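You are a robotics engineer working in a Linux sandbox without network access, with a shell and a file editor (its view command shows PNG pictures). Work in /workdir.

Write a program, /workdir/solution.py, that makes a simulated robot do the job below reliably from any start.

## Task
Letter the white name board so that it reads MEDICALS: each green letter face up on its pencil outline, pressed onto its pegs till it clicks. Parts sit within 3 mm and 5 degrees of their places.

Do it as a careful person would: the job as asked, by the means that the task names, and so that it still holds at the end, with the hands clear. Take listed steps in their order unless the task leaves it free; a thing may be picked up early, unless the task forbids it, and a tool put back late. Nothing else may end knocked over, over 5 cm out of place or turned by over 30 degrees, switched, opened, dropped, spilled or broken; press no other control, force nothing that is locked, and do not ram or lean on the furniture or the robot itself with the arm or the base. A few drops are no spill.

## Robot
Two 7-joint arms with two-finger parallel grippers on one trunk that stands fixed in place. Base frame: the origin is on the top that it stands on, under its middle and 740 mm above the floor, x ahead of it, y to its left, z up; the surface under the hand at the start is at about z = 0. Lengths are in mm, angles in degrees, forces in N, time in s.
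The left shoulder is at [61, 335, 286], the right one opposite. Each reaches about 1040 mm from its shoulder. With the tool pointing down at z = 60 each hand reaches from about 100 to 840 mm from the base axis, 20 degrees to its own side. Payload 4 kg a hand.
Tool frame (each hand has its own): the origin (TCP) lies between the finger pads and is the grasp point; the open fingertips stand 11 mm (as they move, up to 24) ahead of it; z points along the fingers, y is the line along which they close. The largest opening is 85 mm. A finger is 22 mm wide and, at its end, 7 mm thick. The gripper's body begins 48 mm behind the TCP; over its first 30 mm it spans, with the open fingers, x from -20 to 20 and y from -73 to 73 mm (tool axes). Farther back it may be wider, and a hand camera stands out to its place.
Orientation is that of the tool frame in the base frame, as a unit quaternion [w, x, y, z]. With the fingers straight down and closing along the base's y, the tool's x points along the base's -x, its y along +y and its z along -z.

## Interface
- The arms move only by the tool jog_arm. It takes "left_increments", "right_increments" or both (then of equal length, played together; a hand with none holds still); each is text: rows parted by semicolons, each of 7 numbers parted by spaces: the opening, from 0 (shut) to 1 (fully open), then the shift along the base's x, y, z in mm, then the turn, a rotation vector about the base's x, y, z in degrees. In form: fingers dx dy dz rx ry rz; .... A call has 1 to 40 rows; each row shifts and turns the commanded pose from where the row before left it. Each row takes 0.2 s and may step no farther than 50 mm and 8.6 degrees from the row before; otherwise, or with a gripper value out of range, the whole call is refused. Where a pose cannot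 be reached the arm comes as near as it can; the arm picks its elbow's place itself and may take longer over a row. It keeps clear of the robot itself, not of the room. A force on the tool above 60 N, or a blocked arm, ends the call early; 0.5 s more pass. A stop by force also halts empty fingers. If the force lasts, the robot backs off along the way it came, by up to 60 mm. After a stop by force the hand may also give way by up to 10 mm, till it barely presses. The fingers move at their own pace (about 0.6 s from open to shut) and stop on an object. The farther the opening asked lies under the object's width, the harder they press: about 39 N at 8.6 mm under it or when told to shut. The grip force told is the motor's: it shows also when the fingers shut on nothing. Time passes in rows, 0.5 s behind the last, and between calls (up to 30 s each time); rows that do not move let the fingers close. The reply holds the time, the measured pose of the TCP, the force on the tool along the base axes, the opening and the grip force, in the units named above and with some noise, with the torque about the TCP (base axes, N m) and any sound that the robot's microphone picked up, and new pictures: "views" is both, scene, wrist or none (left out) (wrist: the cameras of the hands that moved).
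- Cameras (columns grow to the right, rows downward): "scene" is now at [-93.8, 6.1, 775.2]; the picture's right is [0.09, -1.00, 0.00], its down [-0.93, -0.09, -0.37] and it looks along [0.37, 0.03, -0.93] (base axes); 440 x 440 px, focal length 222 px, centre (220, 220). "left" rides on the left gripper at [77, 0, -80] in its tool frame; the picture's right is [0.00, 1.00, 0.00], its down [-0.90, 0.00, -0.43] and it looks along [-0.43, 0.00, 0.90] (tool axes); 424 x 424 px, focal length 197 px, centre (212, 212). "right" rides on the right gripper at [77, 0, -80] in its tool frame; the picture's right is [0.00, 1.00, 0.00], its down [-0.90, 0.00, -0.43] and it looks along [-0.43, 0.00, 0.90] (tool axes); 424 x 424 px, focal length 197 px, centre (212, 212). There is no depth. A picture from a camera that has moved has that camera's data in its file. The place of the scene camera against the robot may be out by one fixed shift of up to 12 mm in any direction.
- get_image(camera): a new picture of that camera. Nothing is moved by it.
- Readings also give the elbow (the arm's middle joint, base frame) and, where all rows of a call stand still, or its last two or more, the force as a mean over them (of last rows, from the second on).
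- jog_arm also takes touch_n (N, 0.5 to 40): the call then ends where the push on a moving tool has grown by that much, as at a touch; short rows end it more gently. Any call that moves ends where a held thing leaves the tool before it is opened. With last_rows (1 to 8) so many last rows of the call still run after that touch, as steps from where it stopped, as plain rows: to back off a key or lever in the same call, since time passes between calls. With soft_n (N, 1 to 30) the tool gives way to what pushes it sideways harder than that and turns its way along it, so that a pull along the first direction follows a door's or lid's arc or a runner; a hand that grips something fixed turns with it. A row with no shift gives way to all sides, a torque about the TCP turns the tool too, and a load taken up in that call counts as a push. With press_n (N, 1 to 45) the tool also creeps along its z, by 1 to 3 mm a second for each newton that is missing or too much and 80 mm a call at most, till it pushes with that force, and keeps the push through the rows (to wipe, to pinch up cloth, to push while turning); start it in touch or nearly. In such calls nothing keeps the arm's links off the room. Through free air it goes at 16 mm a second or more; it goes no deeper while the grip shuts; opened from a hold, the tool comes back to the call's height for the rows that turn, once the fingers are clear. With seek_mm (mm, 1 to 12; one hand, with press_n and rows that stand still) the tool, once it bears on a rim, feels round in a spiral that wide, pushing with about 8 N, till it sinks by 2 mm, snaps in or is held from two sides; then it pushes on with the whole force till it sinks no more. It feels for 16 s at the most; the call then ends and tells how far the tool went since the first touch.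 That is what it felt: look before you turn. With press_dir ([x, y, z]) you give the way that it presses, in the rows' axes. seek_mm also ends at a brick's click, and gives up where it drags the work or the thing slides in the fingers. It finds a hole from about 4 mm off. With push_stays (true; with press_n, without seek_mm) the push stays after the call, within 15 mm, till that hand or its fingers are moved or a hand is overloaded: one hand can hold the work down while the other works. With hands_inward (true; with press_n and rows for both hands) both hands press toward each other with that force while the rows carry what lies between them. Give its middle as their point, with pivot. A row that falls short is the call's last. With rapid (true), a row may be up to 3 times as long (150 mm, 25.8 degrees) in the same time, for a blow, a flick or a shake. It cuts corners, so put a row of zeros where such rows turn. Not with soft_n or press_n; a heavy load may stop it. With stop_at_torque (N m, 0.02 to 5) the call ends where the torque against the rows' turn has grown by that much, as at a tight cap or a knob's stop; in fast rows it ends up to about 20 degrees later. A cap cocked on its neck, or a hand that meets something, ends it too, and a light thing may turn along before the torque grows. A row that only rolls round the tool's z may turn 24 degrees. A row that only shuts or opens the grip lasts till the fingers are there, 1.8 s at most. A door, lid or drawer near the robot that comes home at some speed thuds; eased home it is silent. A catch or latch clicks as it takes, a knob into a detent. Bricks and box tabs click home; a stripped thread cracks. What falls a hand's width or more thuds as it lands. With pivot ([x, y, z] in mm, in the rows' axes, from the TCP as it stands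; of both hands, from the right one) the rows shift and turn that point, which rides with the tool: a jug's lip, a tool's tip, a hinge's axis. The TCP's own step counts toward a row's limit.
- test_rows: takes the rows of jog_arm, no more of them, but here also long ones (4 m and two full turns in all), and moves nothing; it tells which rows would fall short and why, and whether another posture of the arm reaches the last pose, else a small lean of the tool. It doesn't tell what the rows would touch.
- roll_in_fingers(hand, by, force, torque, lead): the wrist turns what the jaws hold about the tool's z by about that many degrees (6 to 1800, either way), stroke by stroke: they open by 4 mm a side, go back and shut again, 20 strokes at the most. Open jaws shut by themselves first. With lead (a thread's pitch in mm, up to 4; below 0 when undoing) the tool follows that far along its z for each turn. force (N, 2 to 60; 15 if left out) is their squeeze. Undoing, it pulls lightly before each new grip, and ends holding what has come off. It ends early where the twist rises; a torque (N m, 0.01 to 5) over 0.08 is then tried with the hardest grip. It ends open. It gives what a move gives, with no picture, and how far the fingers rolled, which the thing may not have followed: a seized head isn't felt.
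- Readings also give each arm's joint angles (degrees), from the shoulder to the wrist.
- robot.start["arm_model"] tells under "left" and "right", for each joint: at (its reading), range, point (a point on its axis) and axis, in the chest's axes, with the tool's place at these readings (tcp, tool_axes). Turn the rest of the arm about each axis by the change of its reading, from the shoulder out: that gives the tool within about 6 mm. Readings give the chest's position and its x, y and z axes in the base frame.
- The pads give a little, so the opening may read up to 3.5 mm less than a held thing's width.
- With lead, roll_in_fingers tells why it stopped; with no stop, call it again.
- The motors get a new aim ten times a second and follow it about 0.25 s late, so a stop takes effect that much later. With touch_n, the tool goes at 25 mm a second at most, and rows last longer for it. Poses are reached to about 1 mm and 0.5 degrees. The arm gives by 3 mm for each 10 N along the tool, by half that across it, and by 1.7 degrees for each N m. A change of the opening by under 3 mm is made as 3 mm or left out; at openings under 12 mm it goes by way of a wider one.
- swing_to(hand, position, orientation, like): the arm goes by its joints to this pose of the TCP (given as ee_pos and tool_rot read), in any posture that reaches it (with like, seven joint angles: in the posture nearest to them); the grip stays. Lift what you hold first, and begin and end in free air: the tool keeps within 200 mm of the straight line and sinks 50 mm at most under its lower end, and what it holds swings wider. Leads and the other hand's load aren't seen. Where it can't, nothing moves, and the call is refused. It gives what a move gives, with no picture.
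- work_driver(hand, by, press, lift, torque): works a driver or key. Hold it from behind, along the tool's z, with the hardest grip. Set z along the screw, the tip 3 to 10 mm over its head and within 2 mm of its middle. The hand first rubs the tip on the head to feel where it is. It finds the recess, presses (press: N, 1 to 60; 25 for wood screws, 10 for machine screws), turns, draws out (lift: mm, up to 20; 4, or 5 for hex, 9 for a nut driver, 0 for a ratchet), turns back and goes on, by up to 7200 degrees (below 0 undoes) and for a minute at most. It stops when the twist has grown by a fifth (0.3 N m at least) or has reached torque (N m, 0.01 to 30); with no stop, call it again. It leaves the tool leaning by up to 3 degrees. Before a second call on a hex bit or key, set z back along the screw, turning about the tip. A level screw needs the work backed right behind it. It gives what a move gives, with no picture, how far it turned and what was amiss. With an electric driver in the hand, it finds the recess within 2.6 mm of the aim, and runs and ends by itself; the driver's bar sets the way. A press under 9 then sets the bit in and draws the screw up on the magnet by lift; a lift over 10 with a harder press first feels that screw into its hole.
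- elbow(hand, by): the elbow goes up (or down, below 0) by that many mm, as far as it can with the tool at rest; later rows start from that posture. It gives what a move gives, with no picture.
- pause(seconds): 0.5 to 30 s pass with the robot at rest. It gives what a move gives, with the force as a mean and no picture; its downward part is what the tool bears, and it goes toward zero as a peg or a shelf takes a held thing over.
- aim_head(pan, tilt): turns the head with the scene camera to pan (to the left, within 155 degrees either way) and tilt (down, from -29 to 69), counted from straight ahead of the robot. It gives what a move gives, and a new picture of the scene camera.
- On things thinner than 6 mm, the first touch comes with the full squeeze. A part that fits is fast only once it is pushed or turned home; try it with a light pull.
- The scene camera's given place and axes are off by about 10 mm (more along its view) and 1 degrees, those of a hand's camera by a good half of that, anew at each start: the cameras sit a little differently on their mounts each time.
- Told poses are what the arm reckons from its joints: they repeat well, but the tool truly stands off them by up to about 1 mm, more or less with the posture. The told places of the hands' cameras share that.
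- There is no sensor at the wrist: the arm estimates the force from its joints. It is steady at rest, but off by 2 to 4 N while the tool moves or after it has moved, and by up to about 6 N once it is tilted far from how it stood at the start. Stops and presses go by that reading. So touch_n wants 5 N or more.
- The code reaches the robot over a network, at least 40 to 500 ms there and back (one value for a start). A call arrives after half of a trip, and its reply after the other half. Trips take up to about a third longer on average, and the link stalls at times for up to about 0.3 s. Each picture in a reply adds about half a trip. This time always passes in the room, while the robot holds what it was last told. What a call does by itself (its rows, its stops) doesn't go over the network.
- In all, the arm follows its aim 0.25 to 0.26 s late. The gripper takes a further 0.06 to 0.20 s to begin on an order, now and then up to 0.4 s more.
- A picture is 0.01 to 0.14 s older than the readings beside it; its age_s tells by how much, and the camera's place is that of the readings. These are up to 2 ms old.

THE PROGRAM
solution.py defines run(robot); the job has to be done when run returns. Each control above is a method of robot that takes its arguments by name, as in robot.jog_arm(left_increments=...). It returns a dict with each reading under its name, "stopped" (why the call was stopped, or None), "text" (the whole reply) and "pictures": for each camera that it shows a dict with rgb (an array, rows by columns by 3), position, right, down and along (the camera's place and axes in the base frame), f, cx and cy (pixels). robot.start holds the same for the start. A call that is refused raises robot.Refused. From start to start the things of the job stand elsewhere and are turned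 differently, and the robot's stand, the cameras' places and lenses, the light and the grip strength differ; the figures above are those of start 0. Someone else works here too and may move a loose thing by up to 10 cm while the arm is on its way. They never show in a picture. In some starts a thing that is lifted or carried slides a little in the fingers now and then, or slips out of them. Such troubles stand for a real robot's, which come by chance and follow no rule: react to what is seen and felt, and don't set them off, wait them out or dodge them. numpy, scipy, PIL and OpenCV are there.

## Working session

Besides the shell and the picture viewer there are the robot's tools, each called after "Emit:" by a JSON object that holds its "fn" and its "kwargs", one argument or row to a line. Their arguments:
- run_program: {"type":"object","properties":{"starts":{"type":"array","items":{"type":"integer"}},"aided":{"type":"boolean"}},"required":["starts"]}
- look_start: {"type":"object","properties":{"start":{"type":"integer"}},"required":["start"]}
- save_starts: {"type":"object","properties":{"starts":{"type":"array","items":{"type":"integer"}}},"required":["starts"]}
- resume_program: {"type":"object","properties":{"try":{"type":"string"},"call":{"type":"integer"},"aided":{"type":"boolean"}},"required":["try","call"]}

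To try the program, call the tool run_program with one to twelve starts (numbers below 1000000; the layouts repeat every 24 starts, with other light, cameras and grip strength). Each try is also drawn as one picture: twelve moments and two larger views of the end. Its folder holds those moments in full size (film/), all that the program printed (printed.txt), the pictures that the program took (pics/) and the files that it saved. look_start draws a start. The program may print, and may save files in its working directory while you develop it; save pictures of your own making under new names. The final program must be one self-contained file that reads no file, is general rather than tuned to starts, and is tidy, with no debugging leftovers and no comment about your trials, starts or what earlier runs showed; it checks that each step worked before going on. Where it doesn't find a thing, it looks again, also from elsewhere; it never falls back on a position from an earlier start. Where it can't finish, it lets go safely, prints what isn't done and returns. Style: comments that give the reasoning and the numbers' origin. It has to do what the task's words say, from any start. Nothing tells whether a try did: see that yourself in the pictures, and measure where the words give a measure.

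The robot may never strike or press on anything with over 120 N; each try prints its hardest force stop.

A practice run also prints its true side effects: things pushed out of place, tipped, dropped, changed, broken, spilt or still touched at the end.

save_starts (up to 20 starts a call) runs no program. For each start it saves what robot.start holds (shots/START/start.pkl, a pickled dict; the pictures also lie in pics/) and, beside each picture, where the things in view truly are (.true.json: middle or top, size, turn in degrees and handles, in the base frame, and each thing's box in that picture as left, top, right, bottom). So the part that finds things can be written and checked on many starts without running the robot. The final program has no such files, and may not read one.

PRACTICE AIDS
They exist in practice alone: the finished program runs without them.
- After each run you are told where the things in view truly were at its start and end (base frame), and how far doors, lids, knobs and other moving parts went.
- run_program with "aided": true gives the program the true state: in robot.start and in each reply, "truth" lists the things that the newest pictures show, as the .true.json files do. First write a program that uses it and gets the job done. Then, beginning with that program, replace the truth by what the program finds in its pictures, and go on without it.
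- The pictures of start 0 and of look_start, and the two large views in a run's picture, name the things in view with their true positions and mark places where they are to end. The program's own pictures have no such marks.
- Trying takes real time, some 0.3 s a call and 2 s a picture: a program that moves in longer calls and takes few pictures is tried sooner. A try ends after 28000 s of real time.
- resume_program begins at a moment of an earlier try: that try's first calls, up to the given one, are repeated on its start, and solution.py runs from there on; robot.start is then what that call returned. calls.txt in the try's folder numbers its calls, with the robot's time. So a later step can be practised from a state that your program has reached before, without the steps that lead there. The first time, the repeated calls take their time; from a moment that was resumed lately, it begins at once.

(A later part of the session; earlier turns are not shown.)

View /workdir/dev/v.png

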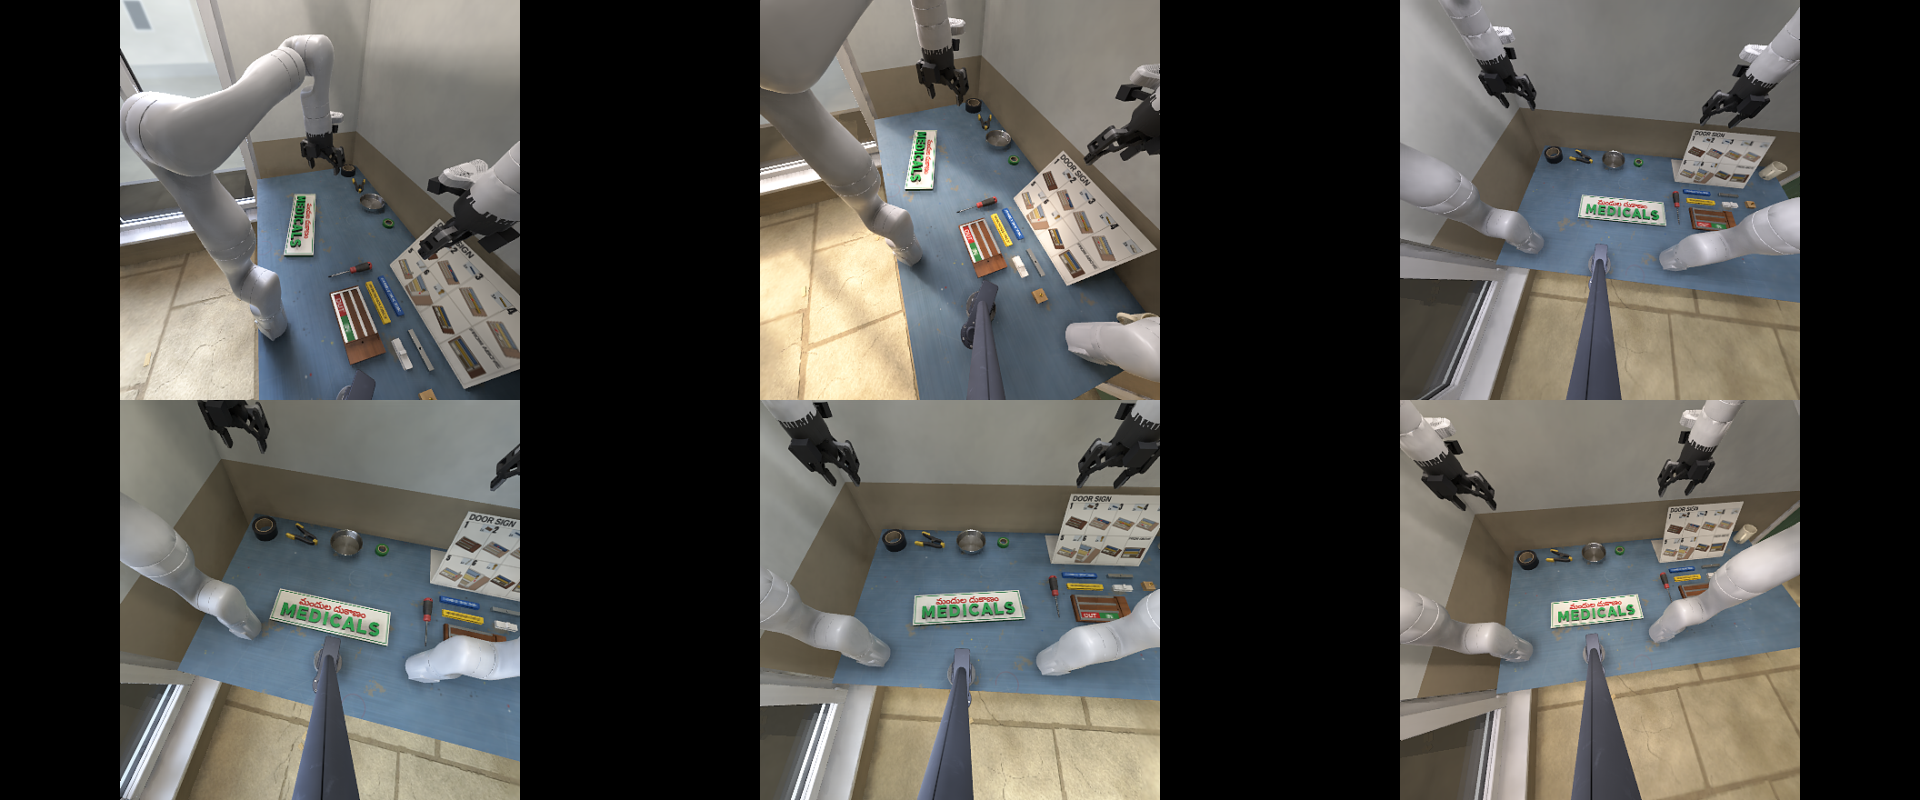

